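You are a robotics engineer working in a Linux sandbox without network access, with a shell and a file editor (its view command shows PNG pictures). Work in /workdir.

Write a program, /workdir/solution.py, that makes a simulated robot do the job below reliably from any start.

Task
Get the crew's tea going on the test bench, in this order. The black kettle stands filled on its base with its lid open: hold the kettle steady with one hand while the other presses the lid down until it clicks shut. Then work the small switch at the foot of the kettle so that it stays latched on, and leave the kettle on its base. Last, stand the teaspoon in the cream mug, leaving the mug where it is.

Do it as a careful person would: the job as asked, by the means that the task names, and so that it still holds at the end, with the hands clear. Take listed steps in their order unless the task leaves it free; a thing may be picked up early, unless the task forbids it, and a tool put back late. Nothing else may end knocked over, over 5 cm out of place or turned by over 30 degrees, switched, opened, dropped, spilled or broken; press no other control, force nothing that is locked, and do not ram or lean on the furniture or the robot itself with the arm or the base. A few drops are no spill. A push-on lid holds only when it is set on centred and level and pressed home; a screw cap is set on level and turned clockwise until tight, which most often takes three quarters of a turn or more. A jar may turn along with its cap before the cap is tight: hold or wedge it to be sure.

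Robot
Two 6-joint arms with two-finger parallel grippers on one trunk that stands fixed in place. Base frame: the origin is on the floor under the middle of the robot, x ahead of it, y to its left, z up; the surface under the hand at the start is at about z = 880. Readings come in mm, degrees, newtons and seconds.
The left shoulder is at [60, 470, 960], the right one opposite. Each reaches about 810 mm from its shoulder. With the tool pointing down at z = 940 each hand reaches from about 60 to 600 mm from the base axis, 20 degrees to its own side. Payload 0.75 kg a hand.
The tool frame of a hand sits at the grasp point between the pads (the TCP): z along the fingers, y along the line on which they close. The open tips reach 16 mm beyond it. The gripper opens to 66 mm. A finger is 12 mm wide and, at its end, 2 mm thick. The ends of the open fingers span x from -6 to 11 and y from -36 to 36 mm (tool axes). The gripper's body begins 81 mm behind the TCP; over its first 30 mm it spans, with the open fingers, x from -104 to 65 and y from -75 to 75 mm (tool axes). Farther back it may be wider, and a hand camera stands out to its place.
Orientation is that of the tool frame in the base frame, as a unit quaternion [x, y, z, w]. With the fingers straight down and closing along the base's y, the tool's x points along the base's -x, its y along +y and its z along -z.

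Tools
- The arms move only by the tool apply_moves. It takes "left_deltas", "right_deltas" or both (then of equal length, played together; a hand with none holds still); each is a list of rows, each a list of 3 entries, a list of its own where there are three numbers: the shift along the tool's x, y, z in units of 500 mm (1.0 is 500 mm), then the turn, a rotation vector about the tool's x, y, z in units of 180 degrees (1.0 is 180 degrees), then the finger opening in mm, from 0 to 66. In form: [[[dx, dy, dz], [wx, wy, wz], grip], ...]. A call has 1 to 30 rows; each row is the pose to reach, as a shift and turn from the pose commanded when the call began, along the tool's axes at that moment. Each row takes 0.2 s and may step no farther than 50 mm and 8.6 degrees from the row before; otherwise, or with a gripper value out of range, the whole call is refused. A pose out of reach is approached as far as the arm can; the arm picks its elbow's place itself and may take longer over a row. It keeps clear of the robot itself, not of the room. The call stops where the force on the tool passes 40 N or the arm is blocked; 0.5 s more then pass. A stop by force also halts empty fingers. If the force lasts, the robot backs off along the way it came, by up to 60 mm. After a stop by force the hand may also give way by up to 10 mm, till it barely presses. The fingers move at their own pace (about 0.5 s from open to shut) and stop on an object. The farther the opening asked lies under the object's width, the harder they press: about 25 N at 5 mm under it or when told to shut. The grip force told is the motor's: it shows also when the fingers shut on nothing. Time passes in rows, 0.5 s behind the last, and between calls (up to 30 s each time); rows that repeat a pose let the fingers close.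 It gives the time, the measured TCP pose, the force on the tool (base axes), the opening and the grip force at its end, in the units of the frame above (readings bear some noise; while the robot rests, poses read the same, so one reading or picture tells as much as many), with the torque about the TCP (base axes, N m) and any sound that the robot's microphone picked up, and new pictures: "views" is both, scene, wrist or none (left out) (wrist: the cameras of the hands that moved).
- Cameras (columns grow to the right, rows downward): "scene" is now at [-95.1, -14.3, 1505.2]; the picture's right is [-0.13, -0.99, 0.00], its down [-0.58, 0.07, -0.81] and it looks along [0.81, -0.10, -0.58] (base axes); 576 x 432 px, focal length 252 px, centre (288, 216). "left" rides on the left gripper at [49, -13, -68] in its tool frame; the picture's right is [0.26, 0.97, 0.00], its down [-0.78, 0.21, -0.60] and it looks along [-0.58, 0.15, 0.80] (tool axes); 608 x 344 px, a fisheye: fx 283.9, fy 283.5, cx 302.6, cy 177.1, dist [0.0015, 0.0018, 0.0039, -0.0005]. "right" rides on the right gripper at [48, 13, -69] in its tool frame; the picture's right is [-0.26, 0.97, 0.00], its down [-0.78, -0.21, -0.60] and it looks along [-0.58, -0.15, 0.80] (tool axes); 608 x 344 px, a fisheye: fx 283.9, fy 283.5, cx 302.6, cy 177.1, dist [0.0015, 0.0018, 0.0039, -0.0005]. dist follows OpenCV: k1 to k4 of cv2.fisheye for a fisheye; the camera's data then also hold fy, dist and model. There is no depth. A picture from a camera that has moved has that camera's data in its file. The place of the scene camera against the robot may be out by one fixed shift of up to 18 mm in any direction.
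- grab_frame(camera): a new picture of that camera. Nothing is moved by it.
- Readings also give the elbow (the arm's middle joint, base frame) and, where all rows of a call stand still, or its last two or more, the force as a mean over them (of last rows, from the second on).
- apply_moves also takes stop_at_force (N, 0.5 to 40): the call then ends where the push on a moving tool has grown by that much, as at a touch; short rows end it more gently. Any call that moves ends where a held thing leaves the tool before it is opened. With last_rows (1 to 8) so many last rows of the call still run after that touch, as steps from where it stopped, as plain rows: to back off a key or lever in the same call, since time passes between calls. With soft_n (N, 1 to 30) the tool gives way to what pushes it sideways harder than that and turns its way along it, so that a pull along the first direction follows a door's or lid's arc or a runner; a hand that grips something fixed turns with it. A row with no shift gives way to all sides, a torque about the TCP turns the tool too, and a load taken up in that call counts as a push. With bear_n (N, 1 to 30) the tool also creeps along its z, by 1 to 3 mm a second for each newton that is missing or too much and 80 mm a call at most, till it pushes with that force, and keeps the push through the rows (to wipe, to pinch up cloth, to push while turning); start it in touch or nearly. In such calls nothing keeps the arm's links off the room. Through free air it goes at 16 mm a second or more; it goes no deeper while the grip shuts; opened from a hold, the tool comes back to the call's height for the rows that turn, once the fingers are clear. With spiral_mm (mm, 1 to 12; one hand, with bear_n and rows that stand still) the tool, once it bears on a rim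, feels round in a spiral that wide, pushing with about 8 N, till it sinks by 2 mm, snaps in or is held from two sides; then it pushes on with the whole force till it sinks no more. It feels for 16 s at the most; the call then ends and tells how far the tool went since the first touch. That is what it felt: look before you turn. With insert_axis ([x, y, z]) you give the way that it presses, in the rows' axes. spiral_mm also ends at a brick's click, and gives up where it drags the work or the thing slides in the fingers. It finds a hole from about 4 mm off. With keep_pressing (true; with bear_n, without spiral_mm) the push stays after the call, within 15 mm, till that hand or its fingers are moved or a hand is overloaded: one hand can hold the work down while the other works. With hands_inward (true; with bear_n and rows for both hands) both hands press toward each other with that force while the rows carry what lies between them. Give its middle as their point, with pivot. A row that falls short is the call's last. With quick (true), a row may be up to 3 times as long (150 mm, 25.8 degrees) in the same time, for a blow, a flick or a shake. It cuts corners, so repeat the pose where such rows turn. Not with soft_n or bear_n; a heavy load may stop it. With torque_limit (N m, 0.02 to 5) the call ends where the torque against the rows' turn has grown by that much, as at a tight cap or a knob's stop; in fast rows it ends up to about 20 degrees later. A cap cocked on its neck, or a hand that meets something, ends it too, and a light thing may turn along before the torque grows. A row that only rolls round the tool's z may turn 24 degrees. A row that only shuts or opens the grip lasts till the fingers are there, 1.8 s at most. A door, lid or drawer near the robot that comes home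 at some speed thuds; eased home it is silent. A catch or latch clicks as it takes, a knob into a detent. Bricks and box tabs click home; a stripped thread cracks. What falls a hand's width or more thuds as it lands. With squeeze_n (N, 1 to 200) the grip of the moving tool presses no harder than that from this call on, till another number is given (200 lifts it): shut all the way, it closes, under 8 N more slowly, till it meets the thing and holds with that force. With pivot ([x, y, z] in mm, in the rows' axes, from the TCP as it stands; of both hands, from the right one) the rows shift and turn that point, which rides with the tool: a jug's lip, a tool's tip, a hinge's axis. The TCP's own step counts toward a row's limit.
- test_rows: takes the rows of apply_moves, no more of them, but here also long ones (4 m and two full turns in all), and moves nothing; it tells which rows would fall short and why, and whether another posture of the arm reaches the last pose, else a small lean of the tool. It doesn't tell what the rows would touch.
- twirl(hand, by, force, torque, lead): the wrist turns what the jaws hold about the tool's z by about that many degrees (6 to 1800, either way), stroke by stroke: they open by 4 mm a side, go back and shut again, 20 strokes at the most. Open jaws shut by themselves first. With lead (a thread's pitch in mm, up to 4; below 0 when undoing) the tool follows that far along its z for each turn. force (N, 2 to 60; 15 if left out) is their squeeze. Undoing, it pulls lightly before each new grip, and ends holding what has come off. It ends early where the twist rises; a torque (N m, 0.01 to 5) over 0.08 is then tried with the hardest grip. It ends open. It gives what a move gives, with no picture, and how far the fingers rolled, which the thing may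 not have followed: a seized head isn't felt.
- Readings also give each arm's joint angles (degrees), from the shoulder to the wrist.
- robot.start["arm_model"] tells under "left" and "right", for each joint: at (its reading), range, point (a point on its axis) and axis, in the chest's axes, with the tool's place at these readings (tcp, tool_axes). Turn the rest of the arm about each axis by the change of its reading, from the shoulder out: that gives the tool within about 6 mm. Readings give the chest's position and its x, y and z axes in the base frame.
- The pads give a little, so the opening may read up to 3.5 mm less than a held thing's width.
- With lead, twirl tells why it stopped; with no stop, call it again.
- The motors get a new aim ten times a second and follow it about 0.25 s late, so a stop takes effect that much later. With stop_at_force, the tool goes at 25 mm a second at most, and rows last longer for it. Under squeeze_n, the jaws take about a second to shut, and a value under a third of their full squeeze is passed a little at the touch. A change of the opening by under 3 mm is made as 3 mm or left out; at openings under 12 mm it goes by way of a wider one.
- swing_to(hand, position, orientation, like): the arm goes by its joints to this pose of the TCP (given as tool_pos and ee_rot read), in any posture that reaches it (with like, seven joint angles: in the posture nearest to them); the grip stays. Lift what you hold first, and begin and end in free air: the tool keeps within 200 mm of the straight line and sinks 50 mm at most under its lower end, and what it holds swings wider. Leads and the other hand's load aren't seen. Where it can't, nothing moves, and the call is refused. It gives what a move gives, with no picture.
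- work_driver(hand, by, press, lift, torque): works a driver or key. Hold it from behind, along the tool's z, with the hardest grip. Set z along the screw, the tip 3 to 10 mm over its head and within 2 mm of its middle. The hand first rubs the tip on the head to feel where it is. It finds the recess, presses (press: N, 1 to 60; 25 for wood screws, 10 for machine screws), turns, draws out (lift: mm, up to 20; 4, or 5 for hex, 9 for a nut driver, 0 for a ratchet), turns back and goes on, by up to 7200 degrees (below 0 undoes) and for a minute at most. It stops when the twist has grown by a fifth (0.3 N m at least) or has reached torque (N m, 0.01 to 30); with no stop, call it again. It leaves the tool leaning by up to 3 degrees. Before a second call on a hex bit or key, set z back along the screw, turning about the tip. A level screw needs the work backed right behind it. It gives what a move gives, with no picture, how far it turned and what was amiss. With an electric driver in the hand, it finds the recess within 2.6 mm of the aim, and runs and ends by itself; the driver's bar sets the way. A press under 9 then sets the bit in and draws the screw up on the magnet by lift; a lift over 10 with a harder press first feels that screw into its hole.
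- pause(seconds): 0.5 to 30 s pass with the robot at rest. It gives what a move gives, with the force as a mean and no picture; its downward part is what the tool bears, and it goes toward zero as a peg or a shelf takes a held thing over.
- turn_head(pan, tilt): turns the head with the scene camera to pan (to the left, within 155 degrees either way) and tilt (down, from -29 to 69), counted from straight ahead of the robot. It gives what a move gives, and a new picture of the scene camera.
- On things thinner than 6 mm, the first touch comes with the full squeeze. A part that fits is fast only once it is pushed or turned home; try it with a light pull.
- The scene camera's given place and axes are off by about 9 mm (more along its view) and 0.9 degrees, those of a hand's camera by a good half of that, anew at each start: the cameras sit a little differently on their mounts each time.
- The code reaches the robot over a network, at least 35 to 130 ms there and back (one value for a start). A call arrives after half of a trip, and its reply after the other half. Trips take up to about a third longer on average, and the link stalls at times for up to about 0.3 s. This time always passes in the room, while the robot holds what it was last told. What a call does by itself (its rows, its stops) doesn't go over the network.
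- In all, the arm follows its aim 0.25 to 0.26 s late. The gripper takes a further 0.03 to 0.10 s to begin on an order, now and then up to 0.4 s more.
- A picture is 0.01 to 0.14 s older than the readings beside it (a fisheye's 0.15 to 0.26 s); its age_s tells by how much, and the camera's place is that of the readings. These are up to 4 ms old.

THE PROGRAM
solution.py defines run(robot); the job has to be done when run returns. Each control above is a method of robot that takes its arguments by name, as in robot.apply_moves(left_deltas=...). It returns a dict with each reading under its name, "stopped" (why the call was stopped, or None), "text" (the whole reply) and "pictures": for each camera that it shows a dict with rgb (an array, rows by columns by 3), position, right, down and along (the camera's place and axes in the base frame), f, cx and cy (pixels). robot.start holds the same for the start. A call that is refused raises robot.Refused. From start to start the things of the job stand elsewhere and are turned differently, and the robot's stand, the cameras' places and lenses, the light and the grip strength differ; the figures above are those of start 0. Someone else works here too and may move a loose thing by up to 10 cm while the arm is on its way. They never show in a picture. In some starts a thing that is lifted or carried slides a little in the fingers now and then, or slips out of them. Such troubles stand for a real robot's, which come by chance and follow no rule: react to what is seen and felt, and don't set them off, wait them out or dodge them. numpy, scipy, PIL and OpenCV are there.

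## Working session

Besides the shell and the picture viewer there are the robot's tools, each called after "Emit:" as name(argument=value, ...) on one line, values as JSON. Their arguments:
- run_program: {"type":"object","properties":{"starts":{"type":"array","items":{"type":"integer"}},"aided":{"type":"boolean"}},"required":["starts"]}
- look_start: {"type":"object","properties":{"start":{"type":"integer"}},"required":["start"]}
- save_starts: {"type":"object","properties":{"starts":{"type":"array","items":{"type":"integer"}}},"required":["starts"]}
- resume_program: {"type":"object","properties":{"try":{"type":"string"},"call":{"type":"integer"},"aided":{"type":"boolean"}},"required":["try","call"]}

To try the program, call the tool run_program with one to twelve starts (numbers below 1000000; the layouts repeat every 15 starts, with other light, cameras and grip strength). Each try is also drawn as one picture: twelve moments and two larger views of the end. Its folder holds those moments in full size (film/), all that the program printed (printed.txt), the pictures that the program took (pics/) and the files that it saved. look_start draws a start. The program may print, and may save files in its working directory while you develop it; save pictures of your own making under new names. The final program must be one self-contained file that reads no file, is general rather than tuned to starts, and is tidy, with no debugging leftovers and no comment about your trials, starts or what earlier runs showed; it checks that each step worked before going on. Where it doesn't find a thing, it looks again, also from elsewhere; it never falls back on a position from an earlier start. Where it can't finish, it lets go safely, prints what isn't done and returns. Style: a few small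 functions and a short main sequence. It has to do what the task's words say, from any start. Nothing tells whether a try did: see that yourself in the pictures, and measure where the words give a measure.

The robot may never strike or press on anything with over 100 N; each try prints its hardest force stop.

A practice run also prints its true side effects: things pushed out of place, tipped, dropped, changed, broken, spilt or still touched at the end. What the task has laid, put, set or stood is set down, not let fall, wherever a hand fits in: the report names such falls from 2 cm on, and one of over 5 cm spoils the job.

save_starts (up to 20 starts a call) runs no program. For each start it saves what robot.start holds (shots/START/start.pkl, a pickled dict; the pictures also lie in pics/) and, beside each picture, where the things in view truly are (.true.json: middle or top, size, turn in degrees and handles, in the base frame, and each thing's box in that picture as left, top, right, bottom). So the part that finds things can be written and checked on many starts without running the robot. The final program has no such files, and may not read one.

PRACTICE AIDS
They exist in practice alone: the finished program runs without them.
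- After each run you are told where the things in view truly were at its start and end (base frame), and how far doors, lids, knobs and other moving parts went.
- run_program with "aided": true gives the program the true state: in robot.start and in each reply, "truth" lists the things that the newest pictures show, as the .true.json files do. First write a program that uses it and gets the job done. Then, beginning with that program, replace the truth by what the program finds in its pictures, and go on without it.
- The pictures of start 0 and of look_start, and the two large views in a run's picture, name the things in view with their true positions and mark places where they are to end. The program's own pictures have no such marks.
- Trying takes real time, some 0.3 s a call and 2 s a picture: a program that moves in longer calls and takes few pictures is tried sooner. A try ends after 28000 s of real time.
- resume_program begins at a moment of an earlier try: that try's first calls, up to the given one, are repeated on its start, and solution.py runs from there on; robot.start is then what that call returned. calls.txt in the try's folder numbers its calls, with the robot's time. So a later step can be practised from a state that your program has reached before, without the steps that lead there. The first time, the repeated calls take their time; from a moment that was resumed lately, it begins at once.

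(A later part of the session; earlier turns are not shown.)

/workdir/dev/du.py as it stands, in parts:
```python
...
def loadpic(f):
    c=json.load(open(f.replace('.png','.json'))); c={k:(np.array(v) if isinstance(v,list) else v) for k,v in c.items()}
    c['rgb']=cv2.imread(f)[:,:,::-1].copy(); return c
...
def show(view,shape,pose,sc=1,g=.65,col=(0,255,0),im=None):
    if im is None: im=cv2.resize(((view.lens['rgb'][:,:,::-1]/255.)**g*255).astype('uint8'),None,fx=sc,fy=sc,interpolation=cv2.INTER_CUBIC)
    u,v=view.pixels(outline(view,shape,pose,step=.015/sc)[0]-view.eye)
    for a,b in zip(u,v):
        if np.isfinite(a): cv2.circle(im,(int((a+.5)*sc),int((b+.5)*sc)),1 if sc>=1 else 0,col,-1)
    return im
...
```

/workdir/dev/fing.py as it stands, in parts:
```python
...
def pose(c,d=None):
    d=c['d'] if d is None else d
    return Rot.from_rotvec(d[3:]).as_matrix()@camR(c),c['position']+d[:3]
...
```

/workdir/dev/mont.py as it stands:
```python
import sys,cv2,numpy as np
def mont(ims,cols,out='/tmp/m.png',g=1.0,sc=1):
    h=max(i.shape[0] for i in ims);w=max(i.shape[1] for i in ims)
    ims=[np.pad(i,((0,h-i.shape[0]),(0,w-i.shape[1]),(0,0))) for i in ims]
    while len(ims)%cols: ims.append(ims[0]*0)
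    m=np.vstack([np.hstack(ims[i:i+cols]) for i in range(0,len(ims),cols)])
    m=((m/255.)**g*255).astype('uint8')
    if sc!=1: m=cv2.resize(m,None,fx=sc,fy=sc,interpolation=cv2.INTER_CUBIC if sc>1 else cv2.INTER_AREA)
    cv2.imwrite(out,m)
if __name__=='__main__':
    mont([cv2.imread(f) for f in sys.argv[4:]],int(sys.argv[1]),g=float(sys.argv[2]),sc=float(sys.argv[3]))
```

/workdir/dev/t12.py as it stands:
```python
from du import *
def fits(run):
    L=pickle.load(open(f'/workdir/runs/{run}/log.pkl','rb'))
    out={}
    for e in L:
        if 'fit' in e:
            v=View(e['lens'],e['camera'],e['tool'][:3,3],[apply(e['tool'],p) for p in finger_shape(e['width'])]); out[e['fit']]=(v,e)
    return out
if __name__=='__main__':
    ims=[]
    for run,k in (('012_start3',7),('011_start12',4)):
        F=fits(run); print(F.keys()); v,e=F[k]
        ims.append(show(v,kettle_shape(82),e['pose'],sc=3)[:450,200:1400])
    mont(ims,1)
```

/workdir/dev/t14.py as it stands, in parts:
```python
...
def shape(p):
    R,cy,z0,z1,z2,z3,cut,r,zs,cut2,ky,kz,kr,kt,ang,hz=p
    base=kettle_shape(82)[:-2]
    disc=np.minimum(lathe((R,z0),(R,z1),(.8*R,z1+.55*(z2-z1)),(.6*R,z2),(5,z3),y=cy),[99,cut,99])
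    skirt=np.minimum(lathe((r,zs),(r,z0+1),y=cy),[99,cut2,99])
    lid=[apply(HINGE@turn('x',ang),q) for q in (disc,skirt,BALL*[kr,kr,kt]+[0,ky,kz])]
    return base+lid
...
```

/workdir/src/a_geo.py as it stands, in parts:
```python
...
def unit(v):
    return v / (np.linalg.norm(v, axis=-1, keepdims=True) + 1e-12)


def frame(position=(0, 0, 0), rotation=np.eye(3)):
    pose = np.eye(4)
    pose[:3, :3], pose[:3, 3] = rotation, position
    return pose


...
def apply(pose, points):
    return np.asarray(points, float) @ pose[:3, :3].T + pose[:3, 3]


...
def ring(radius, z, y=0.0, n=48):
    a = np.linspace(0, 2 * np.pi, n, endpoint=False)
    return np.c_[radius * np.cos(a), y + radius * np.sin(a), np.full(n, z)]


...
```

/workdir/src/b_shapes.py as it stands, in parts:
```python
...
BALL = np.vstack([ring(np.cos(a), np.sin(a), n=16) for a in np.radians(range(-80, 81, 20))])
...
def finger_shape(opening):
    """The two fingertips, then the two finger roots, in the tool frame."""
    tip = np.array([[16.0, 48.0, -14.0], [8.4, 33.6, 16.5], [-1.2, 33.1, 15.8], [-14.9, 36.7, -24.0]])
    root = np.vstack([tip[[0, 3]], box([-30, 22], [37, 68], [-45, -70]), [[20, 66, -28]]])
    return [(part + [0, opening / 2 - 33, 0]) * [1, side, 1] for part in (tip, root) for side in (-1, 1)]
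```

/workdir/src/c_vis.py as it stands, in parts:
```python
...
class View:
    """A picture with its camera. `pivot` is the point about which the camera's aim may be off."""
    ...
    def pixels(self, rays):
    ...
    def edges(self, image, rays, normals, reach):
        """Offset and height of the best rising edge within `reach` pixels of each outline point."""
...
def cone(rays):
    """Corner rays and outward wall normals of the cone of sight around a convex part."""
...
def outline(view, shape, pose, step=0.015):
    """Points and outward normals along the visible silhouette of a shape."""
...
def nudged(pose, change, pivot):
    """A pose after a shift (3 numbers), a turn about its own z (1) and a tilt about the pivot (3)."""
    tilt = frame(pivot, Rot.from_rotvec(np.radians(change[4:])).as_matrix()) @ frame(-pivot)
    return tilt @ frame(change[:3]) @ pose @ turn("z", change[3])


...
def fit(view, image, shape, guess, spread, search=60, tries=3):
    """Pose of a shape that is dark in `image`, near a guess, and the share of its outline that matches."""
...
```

View /tmp/m.png

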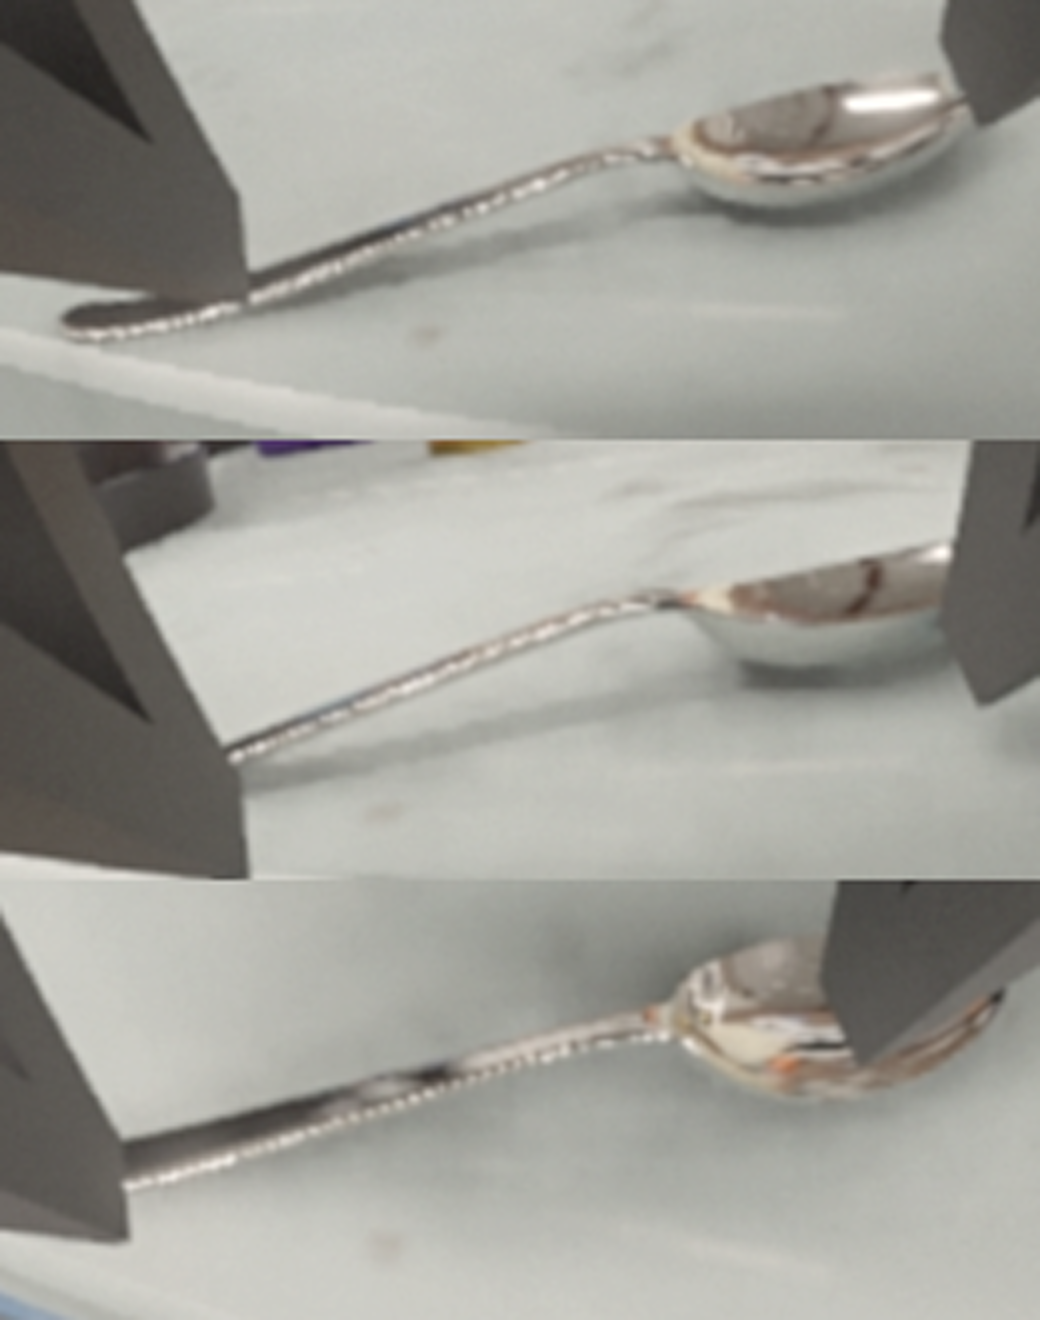

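```bash
cd /workdir/dev; grep -n "fit\|peek" ../runs/010_start1/notes.txt ../runs/010_start14/notes.txt | grep -v kettle | tail -40 | cut -c9-150 | grep -v "fit [1-6] " ; ls ../runs/010_start14 ../runs/010_start14/pics | grep -v json | tr '\n' ' '; python3 mont.py 3 1 .7 ../runs/010_start14/fit0[78].jpg $(ls ../runs/010_start14/peek*right.jpg | tail -7)
```

```text
010_start1/notes.txt:21:peek 20 gripped w 23.70 ettle:[419  68 994]/-91.0/0 e lid:81.1 witch:0.0 spoon:[ 293 -183  887]/59.0/0 mug:[ 441 -138 
010_start1/notes.txt:23:peek 22 arc w 23.30 ettle:[419  68 994]/-91.0/0 e lid:19.5 witch:0.0 spoon:[ 293 -183  887]/59.0/0 mug:[ 441 -138  927
010_start1/notes.txt:31:peek 30 pressed w 22.90 ettle:[416  69 994]/-90.0/0 e lid:-0.0 witch:0.0 spoon:[ 293 -183  887]/59.0/0 mug:[ 441 -138 
010_start1/notes.txt:44:peek 43 after switch w 65.90 ettle:[416  69 994]/-90.0/0 e lid:-0.0 witch:14.0 spoon:[ 293 -183  887]/59.0/0 mug:[ 441
010_start1/notes.txt:48:fit 7 r [ 286. -198.  880.] [ 0.  0. 60.] moved at tcp [ -6.7 -14.7   0. ] 0.68
010_start1/notes.txt:50:fit 8 r [ 286. -202.  880.] [ 0.  0. 60.] moved at tcp [ 0. -4.  0.] 0.62
010_start1/notes.txt:52:peek 51 over spoon w 27.80 ettle:[416  69 994]/-90.0/0 e lid:-0.0 witch:14.0 spoon:[ 293 -183  887]/59.0/0 mug:[ 441 -
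010_start1/notes.txt:56:peek 55 touched w 28.50 ettle:[416  69 994]/-90.0/0 e lid:-0.0 witch:14.0 spoon:[ 293 -183  887]/59.0/0 mug:[ 441 -138
010_start1/notes.txt:57:peek 56 pinched w 8.50 ettle:[416  69 994]/-90.0/0 e lid:-0.0 witch:14.0 spoon:[ 297 -184  887]/58.0/4 mug:[ 441 -138 
010_start1/notes.txt:60:peek 59 lifted w 8.10 ettle:[416  69 994]/-90.0/0 e lid:-0.0 witch:14.0 spoon:[ 287 -203  976]/59.0/53 mug:[ 441 -138 
010_start1/notes.txt:72:fit 9 r [ 431.  -122.9  884.2] [0.6 0.7 0.2] moved at tcp [-6.9 -0.5  3.8] 1.00
010_start1/notes.txt:74:fit 10 r [ 431.  -122.9  884.2] [0.6 0.7 0.2] moved at tcp [0. 0. 0.] 0.00
010_start1/notes.txt:76:peek 75 over mug w 8.10 ettle:[416  69 994]/-90.0/0 e lid:-0.0 witch:14.0 spoon:[ 450  -61 1073]/74.0/134 mug:[ 441 -1
010_start1/notes.txt:78:peek 77 in mug w 8.10 ettle:[416  69 994]/-90.0/0 e lid:-0.0 witch:14.0 spoon:[449 -61 960]/74.0/134 mug:[ 441 -138  9
010_start1/notes.txt:79:peek 78 released w 30.30 ettle:[416  69 994]/-90.0/0 e lid:-0.0 witch:14.0 spoon:[450 -63 940]/73.0/124 mug:[ 441 -138
010_start1/notes.txt:81:peek 80 end w 65.90 ettle:[416  69 994]/-90.0/0 e lid:-0.0 witch:14.0 spoon:[450 -63 940]/73.0/124 mug:[ 441 -138  927
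010_start14/notes.txt:19:peek 18 gripped w 22.80 ettle:[371  70 994]/-90.0/0 e lid:81.7 witch:0.0 spoon:[ 386 -124  887]/92.0/0 mug:[ 365 -278
010_start14/notes.txt:21:peek 20 arc w 22.80 ettle:[371  70 994]/-90.0/0 e lid:19.3 witch:0.0 spoon:[ 386 -124  887]/92.0/0 mug:[ 365 -278  92
010_start14/notes.txt:28:peek 27 pressed w 22.80 ettle:[370  70 994]/-89.0/0 e lid:-0.0 witch:0.0 spoon:[ 386 -124  887]/92.0/0 mug:[ 365 -278
010_start14/notes.txt:43:peek 42 after switch w 65.50 ettle:[371  70 994]/-90.0/0 e lid:-0.0 witch:14.0 spoon:[ 386 -124  887]/92.0/0 mug:[ 36
010_start14/notes.txt:47:fit 7 r [ 392. -132.  880.] [ 0.  0. 96.] moved at tcp [ -6.5 -11.3   0. ] 0.72
010_start14/notes.txt:49:fit 8 r [ 388. -132.  880.] [ 0.  0. 96.] moved at tcp [-4. -0.  0.] 0.72
010_start14/notes.txt:51:peek 50 over spoon w 27.60 ettle:[371  70 994]/-90.0/0 e lid:-0.0 witch:14.0 spoon:[ 386 -124  887]/92.0/0 mug:[ 365 
010_start14/notes.txt:55:peek 54 touched w 26.60 ettle:[371  70 994]/-90.0/0 e lid:-0.0 witch:14.0 spoon:[ 386 -124  887]/92.0/0 mug:[ 365 -27
010_start14/notes.txt:56:peek 55 pinched w 8.20 ettle:[371  70 994]/-90.0/0 e lid:-0.0 witch:14.0 spoon:[ 389 -124  887]/92.0/0 mug:[ 365 -278
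010_start14/notes.txt:59:peek 58 lifted w 7.90 ettle:[371  70 994]/-90.0/0 e lid:-0.0 witch:14.0 spoon:[ 387 -125 1026]/93.0/1 mug:[ 365 -278 
010_start14/notes.txt:71:fit 9 r [ 357.  -309.3  877. ] [-1.5  0.   0.3] moved at tcp [-19.    6.2  -1.7] 0.88
010_start14/notes.txt:73:fit 10 r [ 357.  -309.3  877. ] [-1.5  0.   0.3] moved at tcp [ 0.  0. -0.] 0.00
010_start14/notes.txt:75:peek 74 over mug w 7.90 ettle:[371  70 994]/-90.0/0 e lid:-0.0 witch:14.0 spoon:[ 363 -300 1077]/-122.0/82 mug:[ 365 
010_start14/notes.txt:77:peek 76 in mug w 7.90 ettle:[371  70 994]/-90.0/0 e lid:-0.0 witch:14.0 spoon:[ 370 -306  956]/-120.0/81 mug:[ 365 -2
010_start14/notes.txt:78:peek 77 released w 30.00 ettle:[371  70 994]/-90.0/0 e lid:-0.0 witch:14.0 spoon:[ 374 -285  949]/-106.0/67 mug:[ 365
010_start14/notes.txt:80:peek 79 end w 66.00 ettle:[371  70 994]/-90.0/0 e lid:-0.0 witch:14.0 spoon:[ 374 -285  949]/-106.0/67 mug:[ 365 -278
../runs/010_start14: calls.txt film film.png fit01.jpg fit02.jpg fit03.jpg fit04.jpg fit05.jpg fit06.jpg fit07.jpg fit08.jpg fit09.jpg fit10.jpg log.pkl notes.txt peek018_left.jpg peek020_left.jpg peek027_left.jpg peek042_right.jpg peek050_right.jpg peek054_right.jpg peek055_right.jpg peek058_right.jpg peek058_scene.jpg peek074_scene.jpg peek076_right.jpg peek076_scene.jpg peek077_right.jpg peek079_right.jpg peek079_scene.jpg pics printed.txt solution.py  ../runs/010_start14/pics: 000_left.png 000_right.png 000_scene.png 001_scene.png 005_right.png 007_right.png 014_left.png 016_left.png 022_left.png 025_left.png 032_left.png 044_right.png 046_right.png 056_right.png 061_scene.png 062_scene.png 065_right.png 067_right.png 070_right.png 075_right.png 078_right.png 081_right.png 082_scene.png 086_right.png 088_right.png 091_scene.png 093_right.png 094_scene.png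 096_right.png 099_right.png 100_scene.png 
```

View /tmp/m.png

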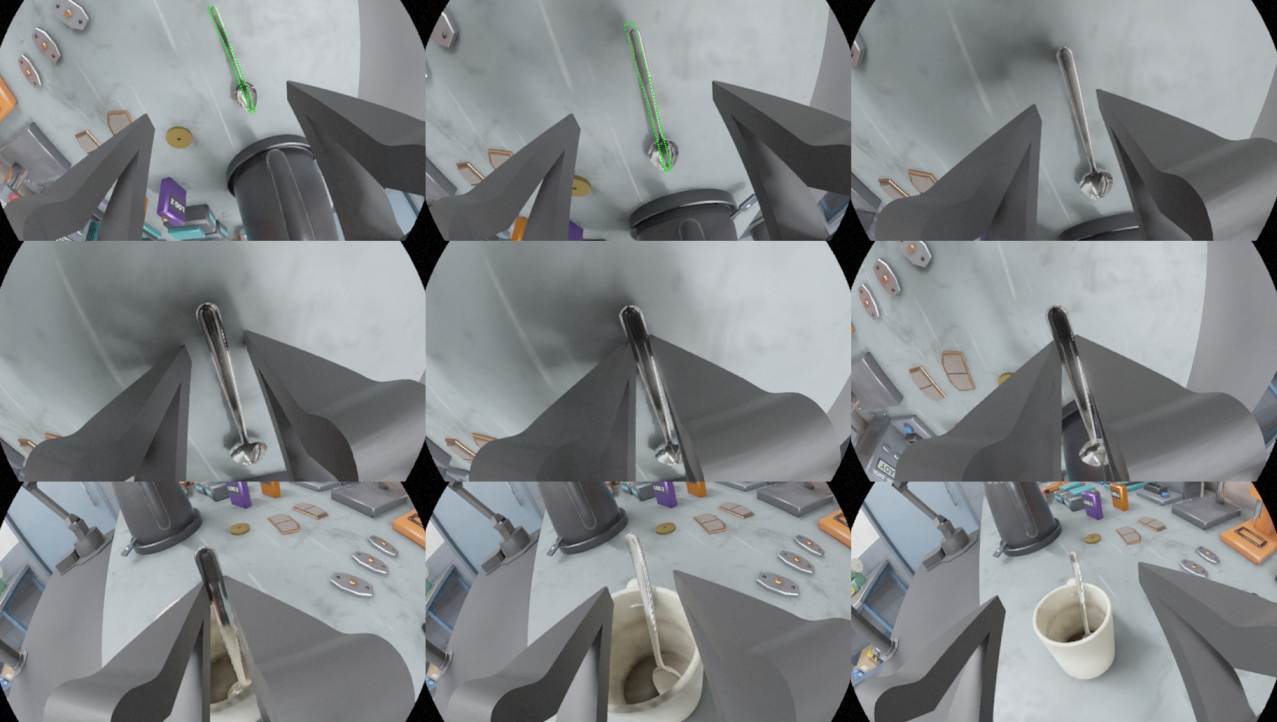

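```bash
cd /workdir/dev; cat > t17.py <<'E'
from t12 import *
def spoon_shape(p):
    w0,w1,w2,w3,h1,h2,h3,a,b,hr,tip,bx=p
    line=[(-66,w0,1.2),(-50,w1,h1),(-15,w2,h2),(14,w3,h3),(26,w3,hr-.5)]
    knots=[BALL*[4,w,1.1]+[x,0,z] for x,w,z in line]
    bowl=np.vstack([ring(s,z)*[a,b,1]+[70-a+dx,0,0] for s,z,dx in ((1,hr,0),(.75,hr*.35,bx*.6),(.3,0,bx))])
    bowl[:,2]+=tip*(bowl[:,0]-47)/23*bowl[:,2]/hr
    return [bowl]+[np.vstack(k) for k in zip(knots,knots[1:])]
P0=np.array([4.3,4.4,3,2.2,2,7,11,23,14.5,11,0,-3.])
def not_metal(view):
    c=view.colour; layers=np.dstack([c.mean(2)-4,6*(c[...,0]-c[...,1]),3*(c[...,1]-c[...,2])]); layers=cv2.GaussianBlur(layers,(0,0),.7)
    ground=(cv2.medianBlur(np.clip(layers*64+128.5,0,255).astype(np.uint8),61)-128.)/64
    d=layers-ground
    marks=np.clip(abs(d[...,0])/.3,0,1)+np.clip(d[...,1]/.4,0,1)
    return -cv2.GaussianBlur(cv2.morphologyEx(np.float32(np.minimum(marks,1)),cv2.MORPH_CLOSE,np.ones((3,3))),(0,0),.7)*.5
def picview(run,n,F):
    L=loadpic(f'/workdir/runs/{run}/pics/{n:03d}_right.png'); v0,e=next(x for x in F.values() if True)
    cam=[e['camera'] for v,e in F.values()][0]
    rel=np.linalg.inv(frame(e['lens']['position'],v0.axes))@e['tool']
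    v=View(L); tool=frame(L['position'],v.axes)@rel
    return L,cam,tool
if __name__=='__main__':
    ims=[]; S=spoon_shape(P0)
    for run,ks,pics in (('010_start14',(7,8),(70,75)),('010_start1',(7,8),()),('012_start3',(1,2,3),())):
        F=fits(run); vs=[(F[k][0],F[k][1]['pose']) for k in ks]
        if run=='010_start1': pics=[int(f[-13:-10]) for f in sorted(glob.glob(f'/workdir/runs/{run}/pics/*right.png'))][8:10]
        for n in pics:
            L,cam,tool=picview(run,n,F); vs.append((View(L,cam,tool[:3,3],[apply(tool,p) for p in finger_shape(28)]),vs[1][1]))
        for v,g in vs:
            im=not_metal(v); pose,m=fit(v,im,S,g,[15,15,10,4,3,3,3],search=45)
            print(run,apply(pose,[-35,0,4]),np.degrees(Rot.from_matrix(g[:3,:3].T@pose[:3,:3]).as_rotvec()),round(m,2))
            u,w=v.pixels(pose[:3,3]-v.eye); u=int(np.clip(u,130,478)); w=int(np.clip(w,130,214))
            ims.append(show(v,S,pose,sc=2)[2*w-260:2*w+260,2*u-260:2*u+260])
    mont(ims,4,sc=.7)
E
python3 t17.py
```

```text
010_start14 [ 395.  -167.   879.5] [-0.9  1.2 -1.2] 0.72
010_start14 [ 390.7 -162.4  882. ] [-2.4  3.2 -0.6] 0.7
010_start14 [ 389.1 -160.8  879.9] [-2.8  1.9 -0.6] 0.65
010_start14 [ 387.9 -162.4  887.1] [-0.5  0.1 -0.1] 0.59
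010_start1 [ 262.6 -233.1  885.8] [ 0.4  0.5 -1.7] 0.9
010_start1 [ 266.5 -230.6  882.8] [ 0.5  0.8 -1.9] 0.8
010_start1 [ 266.7 -230.6  883.4] [ 0.2  0.7 -1.4] 0.67
010_start1 [ 273.5 -220.8  883.2] [-0.8 -2.4 -2. ] 0.7
012_start3 [ 374.  -167.2  882.1] [-1.7  2.   3.6] 0.68
012_start3 [ 376.  -168.   882.4] [ 1.3 -1.   2.6] 0.79
012_start3 [ 377.7 -174.7  876.8] [-2.7 -0.9 -1.2] 0.87
```

View /tmp/m.png

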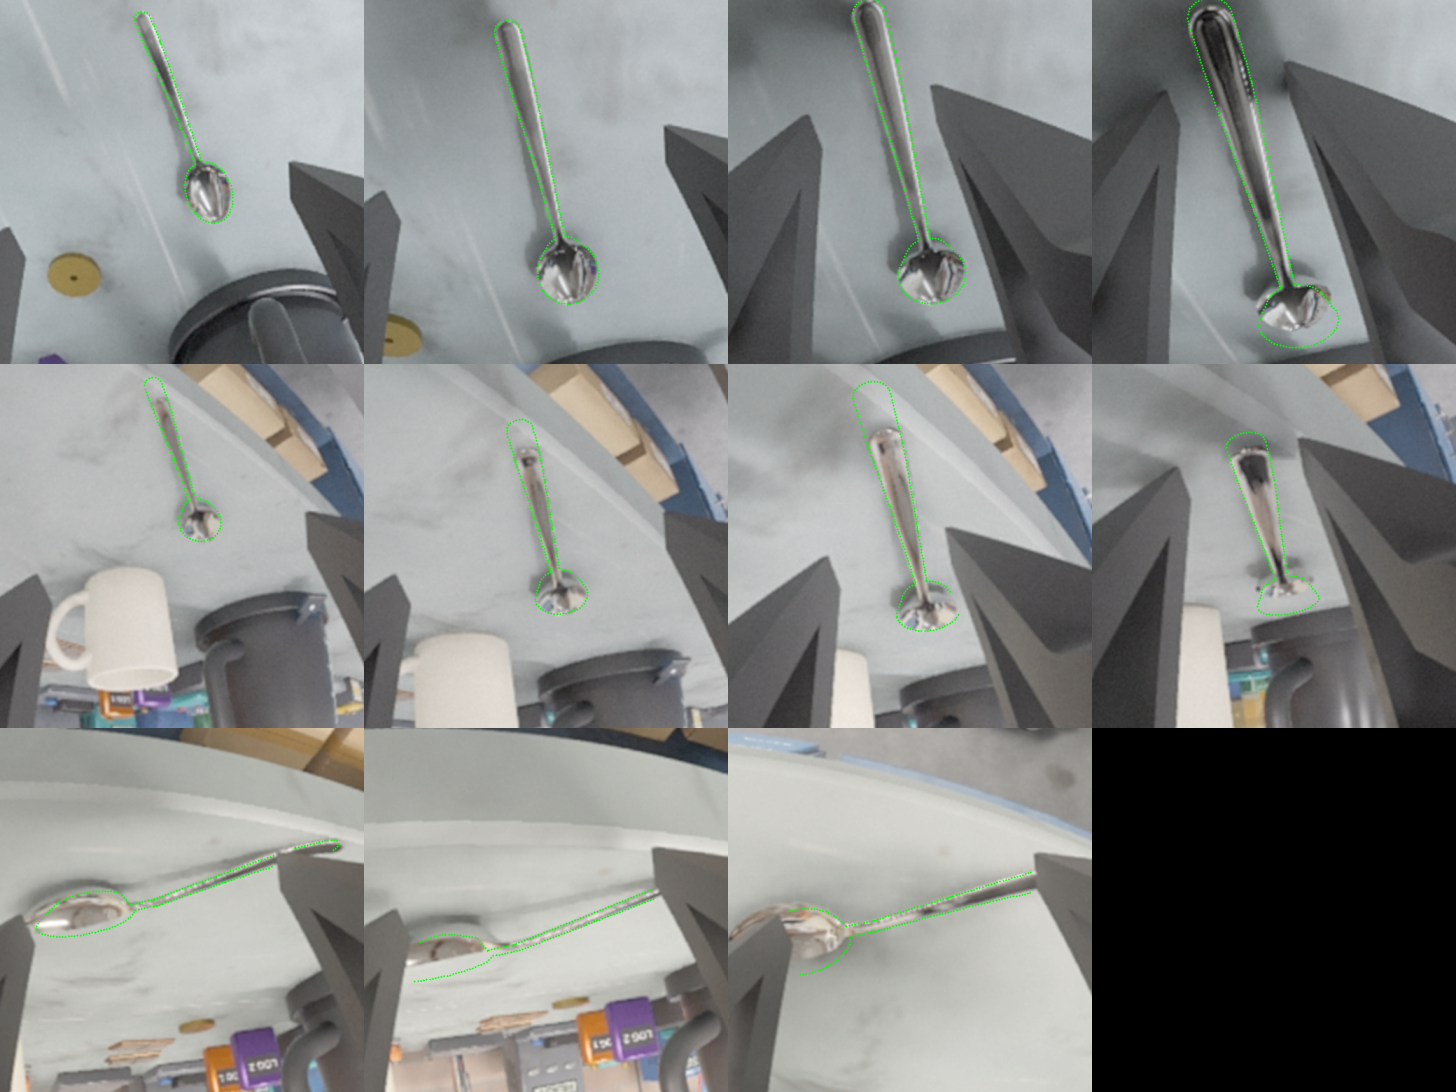

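```bash
cd /workdir/dev; cat > t18.py <<'E'
from t17 import *
def sd(v,sh,pose,rays):
    return np.min([(rays@cone(apply(pose,q)-v.eye)[1].T).max(1) for q in sh],0)*v.f
def multi(v,im,S,g):
    ray=unit(apply(g,[45,0,8])-v.eye)
    fs=[fit(v,im,S,frame(d*ray)@g,[10,10,10,4,3,3,3],search=30,tries=1) for d in (0,-12,12,-24,24,36)]
    return max(fs,key=lambda f:f[1])
P0[9]=8.5; P0[10]=-2
views=[]; S=spoon_shape(P0)
for run,ks,pics in (('010_start14',(7,8),(70,75)),('010_start1',(7,8),()),('012_start3',(1,2,3),())):
    F=fits(run); vs=[(F[k][0],F[k][1]['pose']) for k in ks]
    if run=='010_start1': pics=[int(f[-13:-10]) for f in sorted(glob.glob(f'/workdir/runs/{run}/pics/*right.png'))][8:10]
    for n in pics:
        L,cam,tool=picview(run,n,F); vs.append((View(L,cam,tool[:3,3],[apply(tool,p) for p in finger_shape(28)]),vs[1][1]))
    for v,g in vs:
        v.im=not_metal(v); pose,m=multi(v,v.im,S,g); views.append((v,pose)); print(run,apply(pose,[-35,0,4]),round(m,2))
p0=P0.copy(); p=p0.copy(); ps=np.array([1,1,1,1,1.5,2,2,2,1,3,3,3]); SP=np.array([8,8,8,2,2,2,2.]); C=np.zeros((len(views),7)); shape=spoon_shape
for reach in (8,6,4,3,2.5,2):
    sh=shape(p); E=[]
    for (v,g),c in zip(views,C):
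        pts,n=outline(v,sh,nudged(g,c,v.pivot),step=.008); rays=unit(pts-v.eye)
        off,rise,seen=v.edges(v.im,rays,n,reach); ok=seen&(rise>.1)
        E.append(unit(rays+off[:,None]*n)[ok])
    for it in range(3):
        rows=[];res=[]; sh=shape(p); shs=[shape(p+np.eye(len(p))[j]*.05) for j in range(len(p))]
        for i,((v,g),c,e) in enumerate(zip(views,C,E)):
            r=sd(v,sh,nudged(g,c,v.pivot),e); J=np.zeros((len(r),len(p)+C.size))
            for j in range(len(p)): J[:,j]=(sd(v,shs[j],nudged(g,c,v.pivot),e)-r)/.05
            for j in range(7): J[:,len(p)+7*i+j]=(sd(v,sh,nudged(g,c+np.eye(7)[j]*.02,v.pivot),e)-r)/.02
            w=.5/np.sqrt(1+(r/max(reach/4,.7))**2); rows.append(J*w[:,None]); res.append(r*w)
        pri=np.r_[ps,np.tile(SP,len(views))]
        J=np.vstack(rows+[np.diag(1/pri)]); r=np.r_[np.concatenate(res),np.r_[p-p0,C.ravel()]/pri]
        d=-np.linalg.lstsq(J,r,rcond=None)[0]; p+=d[:len(p)]; C+=d[len(p):].reshape(-1,7)
    print(reach,p,(r**2).mean())
ims=[]
for (v,g),c in zip(views,C):
    pose=nudged(g,c,v.pivot); print(apply(pose,[-35,0,4]))
    u,w=v.pixels(pose[:3,3]-v.eye); u=int(np.clip(u,130,478)); w=int(np.clip(w,130,214))
    ims.append(show(v,shape(p),pose,sc=2)[2*w-260:2*w+260,2*u-260:2*u+260])
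mont(ims,4,sc=.7)
E
python3 t18.py
```

```text
010_start14 [ 395.  -167.2  881.3] 0.72
010_start14 [ 390.7 -162.6  884.1] 0.72
010_start14 [ 389.  -160.9  881.4] 0.63
010_start14 [ 387.9 -162.5  886.9] 0.62
010_start1 [ 273.8 -216.5  876.1] 0.87
010_start1 [ 274.3 -218.5  880.2] 0.83
010_start1 [ 275.8 -216.3  880.1] 0.78
010_start1 [ 272.1 -223.4  881.5] 0.91
012_start3 [ 379.8 -167.8  879.7] 0.81
012_start3 [ 394.6 -161.7  877.2] 0.88
012_start3 [ 370.8 -175.8  889.3] 0.91
8 [ 4.5  4.3  3.9  2.8  0.8  7.4 10.6 24.3 14.8  5.7 -0.8  1. ] 0.22873957549283838
6 [ 4.4  4.2  4.2  3.3  0.8  7.4 10.4 24.3 14.9  5.  -0.6  1.1] 0.17436689651443985
4 [ 4.4  4.2  4.2  3.3  1.   7.3 10.4 24.1 14.9  5.2 -0.6  1.1] 0.09870094893384634
3 [ 4.3  4.2  4.2  3.3  1.3  7.4 10.5 23.9 14.9  5.3 -0.6  0. ] 0.06387384423373257
2.5 [ 4.4  4.2  4.2  3.2  1.4  7.4 10.6 23.8 14.9  5.6 -0.6 -0.1] 0.052478912413776634
2 [ 4.4  4.2  4.2  3.2  1.5  7.3 10.6 23.7 14.9  5.7 -0.6 -0.3] 0.04454172112501147
[ 395.5 -167.   883.7]
[ 391.1 -163.3  886.9]
[ 389.4 -161.4  883.9]
[ 388.3 -163.4  889.1]
[ 273.2 -217.8  877.9]
[ 274.4 -219.   881.3]
[ 275.5 -217.9  882.1]
[ 272.5 -223.   881.6]
[ 378.9 -170.5  880.8]
[ 393.4 -163.8  878.1]
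[ 379.6 -179.5  877.6]
```

View /tmp/m.png

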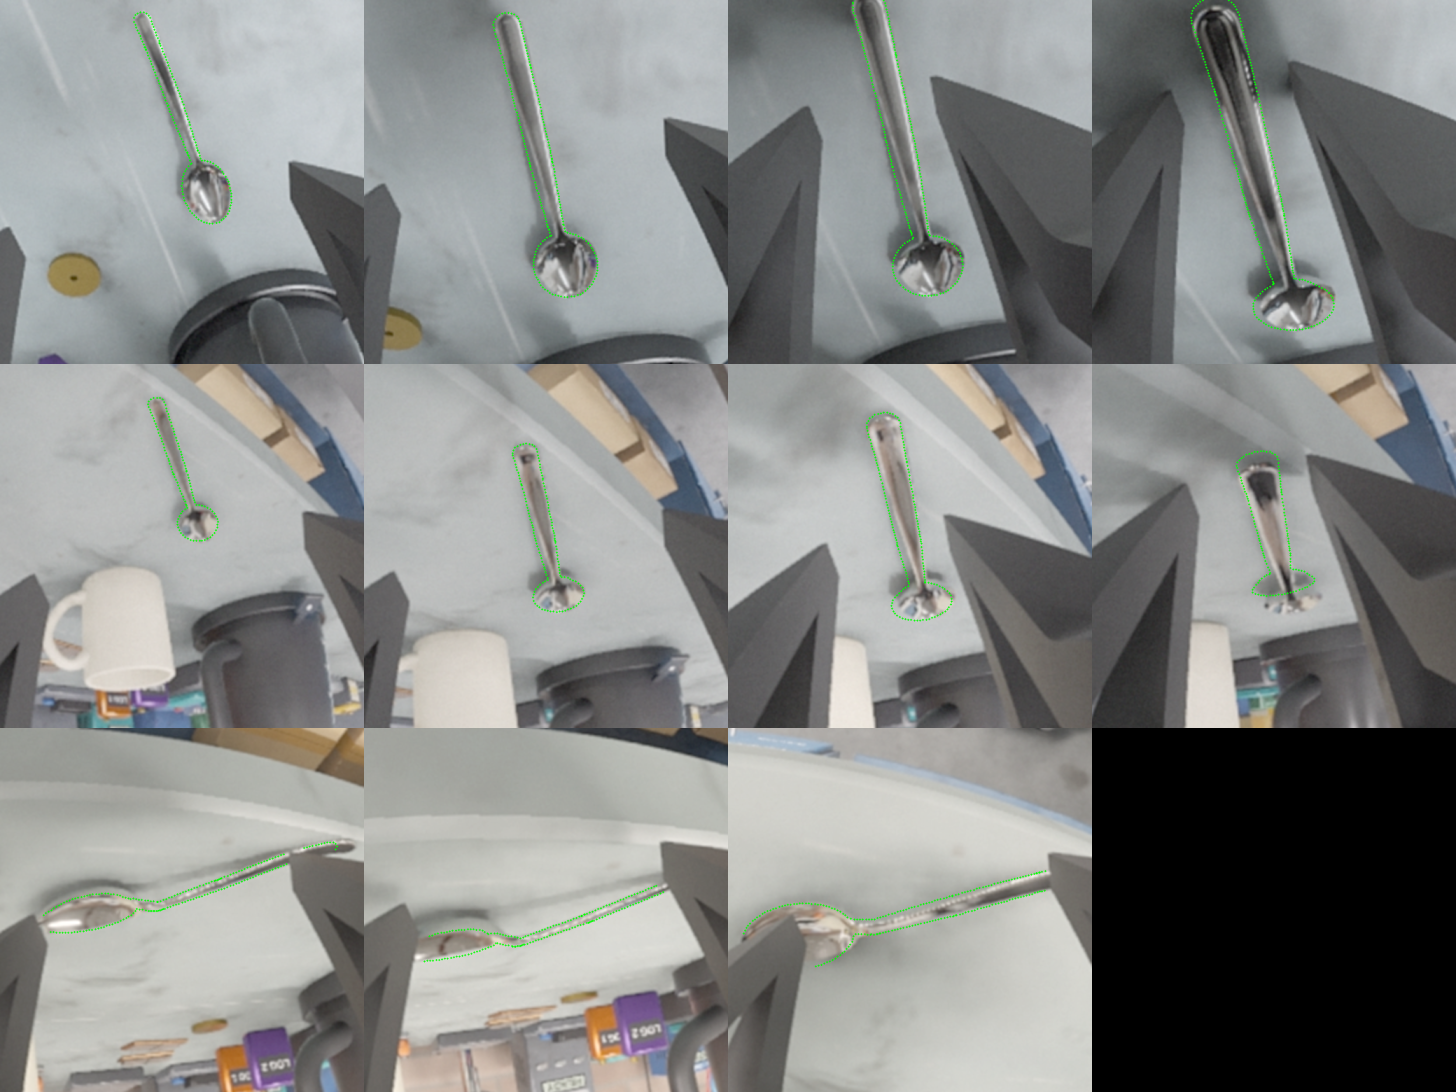

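```bash
cd /workdir/dev; python3 - <<'E'
from t12 import *
ims=[]
for run in ('009_start0','010_start1','010_start14'):
    F=fits(run); v,e=F[6]
    n=[l for l in open(f'/workdir/runs/{run}/notes.txt') if 'after switch' in l][0].split()[1]
    ims+= [((v.lens['rgb'][:,:,::-1]/255.)**.65*255).astype('uint8')[:220,150:480], cv2.imread(f'/workdir/runs/{run}/peek{int(n):03d}_right.jpg')[:220,150:480]]
mont(ims[::2]+ims[1::2],3,sc=1.3)
E
grep -A14 "fit 6" ../runs/010_start1/notes.txt | cut -c1-130; grep -A9 "peek 22" ../runs/010_start1/notes.txt | cut -c1-130
```

```text
fit 6 r [428.3  89.9 871.9] [-0.2 -1.1 -2.1] moved at tcp [-5.9 -1.5  1.4] 1.00
   mv r t 72.00 [315.9  25.4 934.6] err [-2.4 -3.  -4.5] 0.60 f [-1.4 -0.9  5.4] w 0.00 q [ 71.  27.  84. -33.  48. 151.]
  !! right 73.60 click None
   mv r t 73.60 [317.4  28.3 924.2] err [-0.9 -0.1  0.1] 0.40 f [-1.1 -1.4  5.4] w 0.00 q [ 71.  28.  84. -34.  46. 152.]
   mv r t 75.40 [285.5  13.  990.7] err [-1.4  0.5 -2. ] 0.50 f [ 5.9 18.9  0.2] w 0.00 q [ 74.  19.  84. -31.  55. 150.]
peek 43 after switch w 65.90 ettle:[416  69 994]/-90.0/0 e lid:-0.0 witch:14.0 spoon:[ 293 -183  887]/59.0/0 mug:[ 441 -138  927]/
   mv r t 79.70 [ 284.6 -105.9 1113. ] err [-1.9 -1.6  3.1] 0.60 f [ 7.  13.6  5.9] w 65.90 q [ 59. -12. 102.  -2.  49. 101.]
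survey spoon [ 300. -188.  880.] 56 0.72
survey mug [ 441.1 -124.7  879.8] 0 0.93
fit 7 r [ 286. -198.  880.] [ 0.  0. 60.] moved at tcp [ -6.7 -14.7   0. ] 0.68
   mv r t 96.00 [ 248.5 -265.9  949.8] err [ 0.8 -1.5 -0.3] 0.40 f [ 0.  -0.6  8.2] w 65.90 q [ 40. -28. 143.  16.  37. -30.]
fit 8 r [ 286. -202.  880.] [ 0.  0. 60.] moved at tcp [ 0. -4.  0.] 0.62
   mv r t 98.80 [ 265.6 -240.8  925.6] err [2.9 1.6 2.5] 0.50 f [-7.3 -8.6  1. ] w 27.80 q [ 43. -19. 142.  18.  28. -31.]
peek 51 over spoon w 27.80 ettle:[416  69 994]/-90.0/0 e lid:-0.0 witch:14.0 spoon:[ 293 -183  887]/59.0/0 mug:[ 441 -138  927]/-6
   mv r t 101.70 [ 262.1 -243.6  897.9] err [-0.6 -1.2 -0.2] 0.50 f [-0.3  0.9  8.8] w 27.80 q [ 43. -15. 145.  22.  23. -36.]
peek 22 arc w 23.30 ettle:[419  68 994]/-91.0/0 e lid:19.5 witch:0.0 spoon:[ 293 -183  887]/59.0/0 mug:[ 441 -138  927]/-68.0/0
   mv l t 41.90 [ 408.2  107.9 1135.8] err [ 1.   0.6 -0.1] 0.50 f [  9.  -17.7   2.7] w 23.30 q [ 66.  13.  80. 117. -75.  68.]
   mv l t 43.10 [ 407.6  110.4 1131.1] err [ 0.5  0.5 -0.1] 0.40 f [  9.2 -19.2   2.9] w 23.30 q [ 65.  11.  82. 118. -72.  71.]
   mv l t 44.30 [ 406.7  113.  1126.1] err [-0.3  0.7 -0.2] 0.50 f [  9.2 -18.4   2.7] w 23.30 q [ 65.   9.  85. 120. -69.  75.]
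   mv l t 45.40 [ 406.3  114.3 1121.8] err [-0.7 -0.   0.5] 0.40 f [  9.4 -16.6   3.1] w 23.30 q [ 64.   8.  87. 120. -67.  79.]
  !! left 46.60 click None
   mv l t 46.60 [ 406.6  115.1 1118.5] err [-0.3 -0.9  2.3] 0.50 f [  9.9 -17.1   2.8] w 23.30 q [ 64.   7.  89. 121. -63.  82.]
   mv l t 48.00 [ 405.8  115.8 1117.9] err [-1.  -1.5  7.1] 1.30 f [  8.7 -18.5   5.5] w 22.90 q [ 63.   5.  92. 120. -60.  87.]
peek 30 pressed w 22.90 ettle:[416  69 994]/-90.0/0 e lid:-0.0 witch:0.0 spoon:[ 293 -183  887]/59.0/0 mug:[ 441 -138  927]/-68.0/
   mv l t 52.00 [ 296.2  199.6 1206.6] err [ 0.3  3.9 -1.2] 0.60 f [  4.6 -11.5   5.8] w 50.00 q [ 76. -17.  99. 123. -79.  81.]
```

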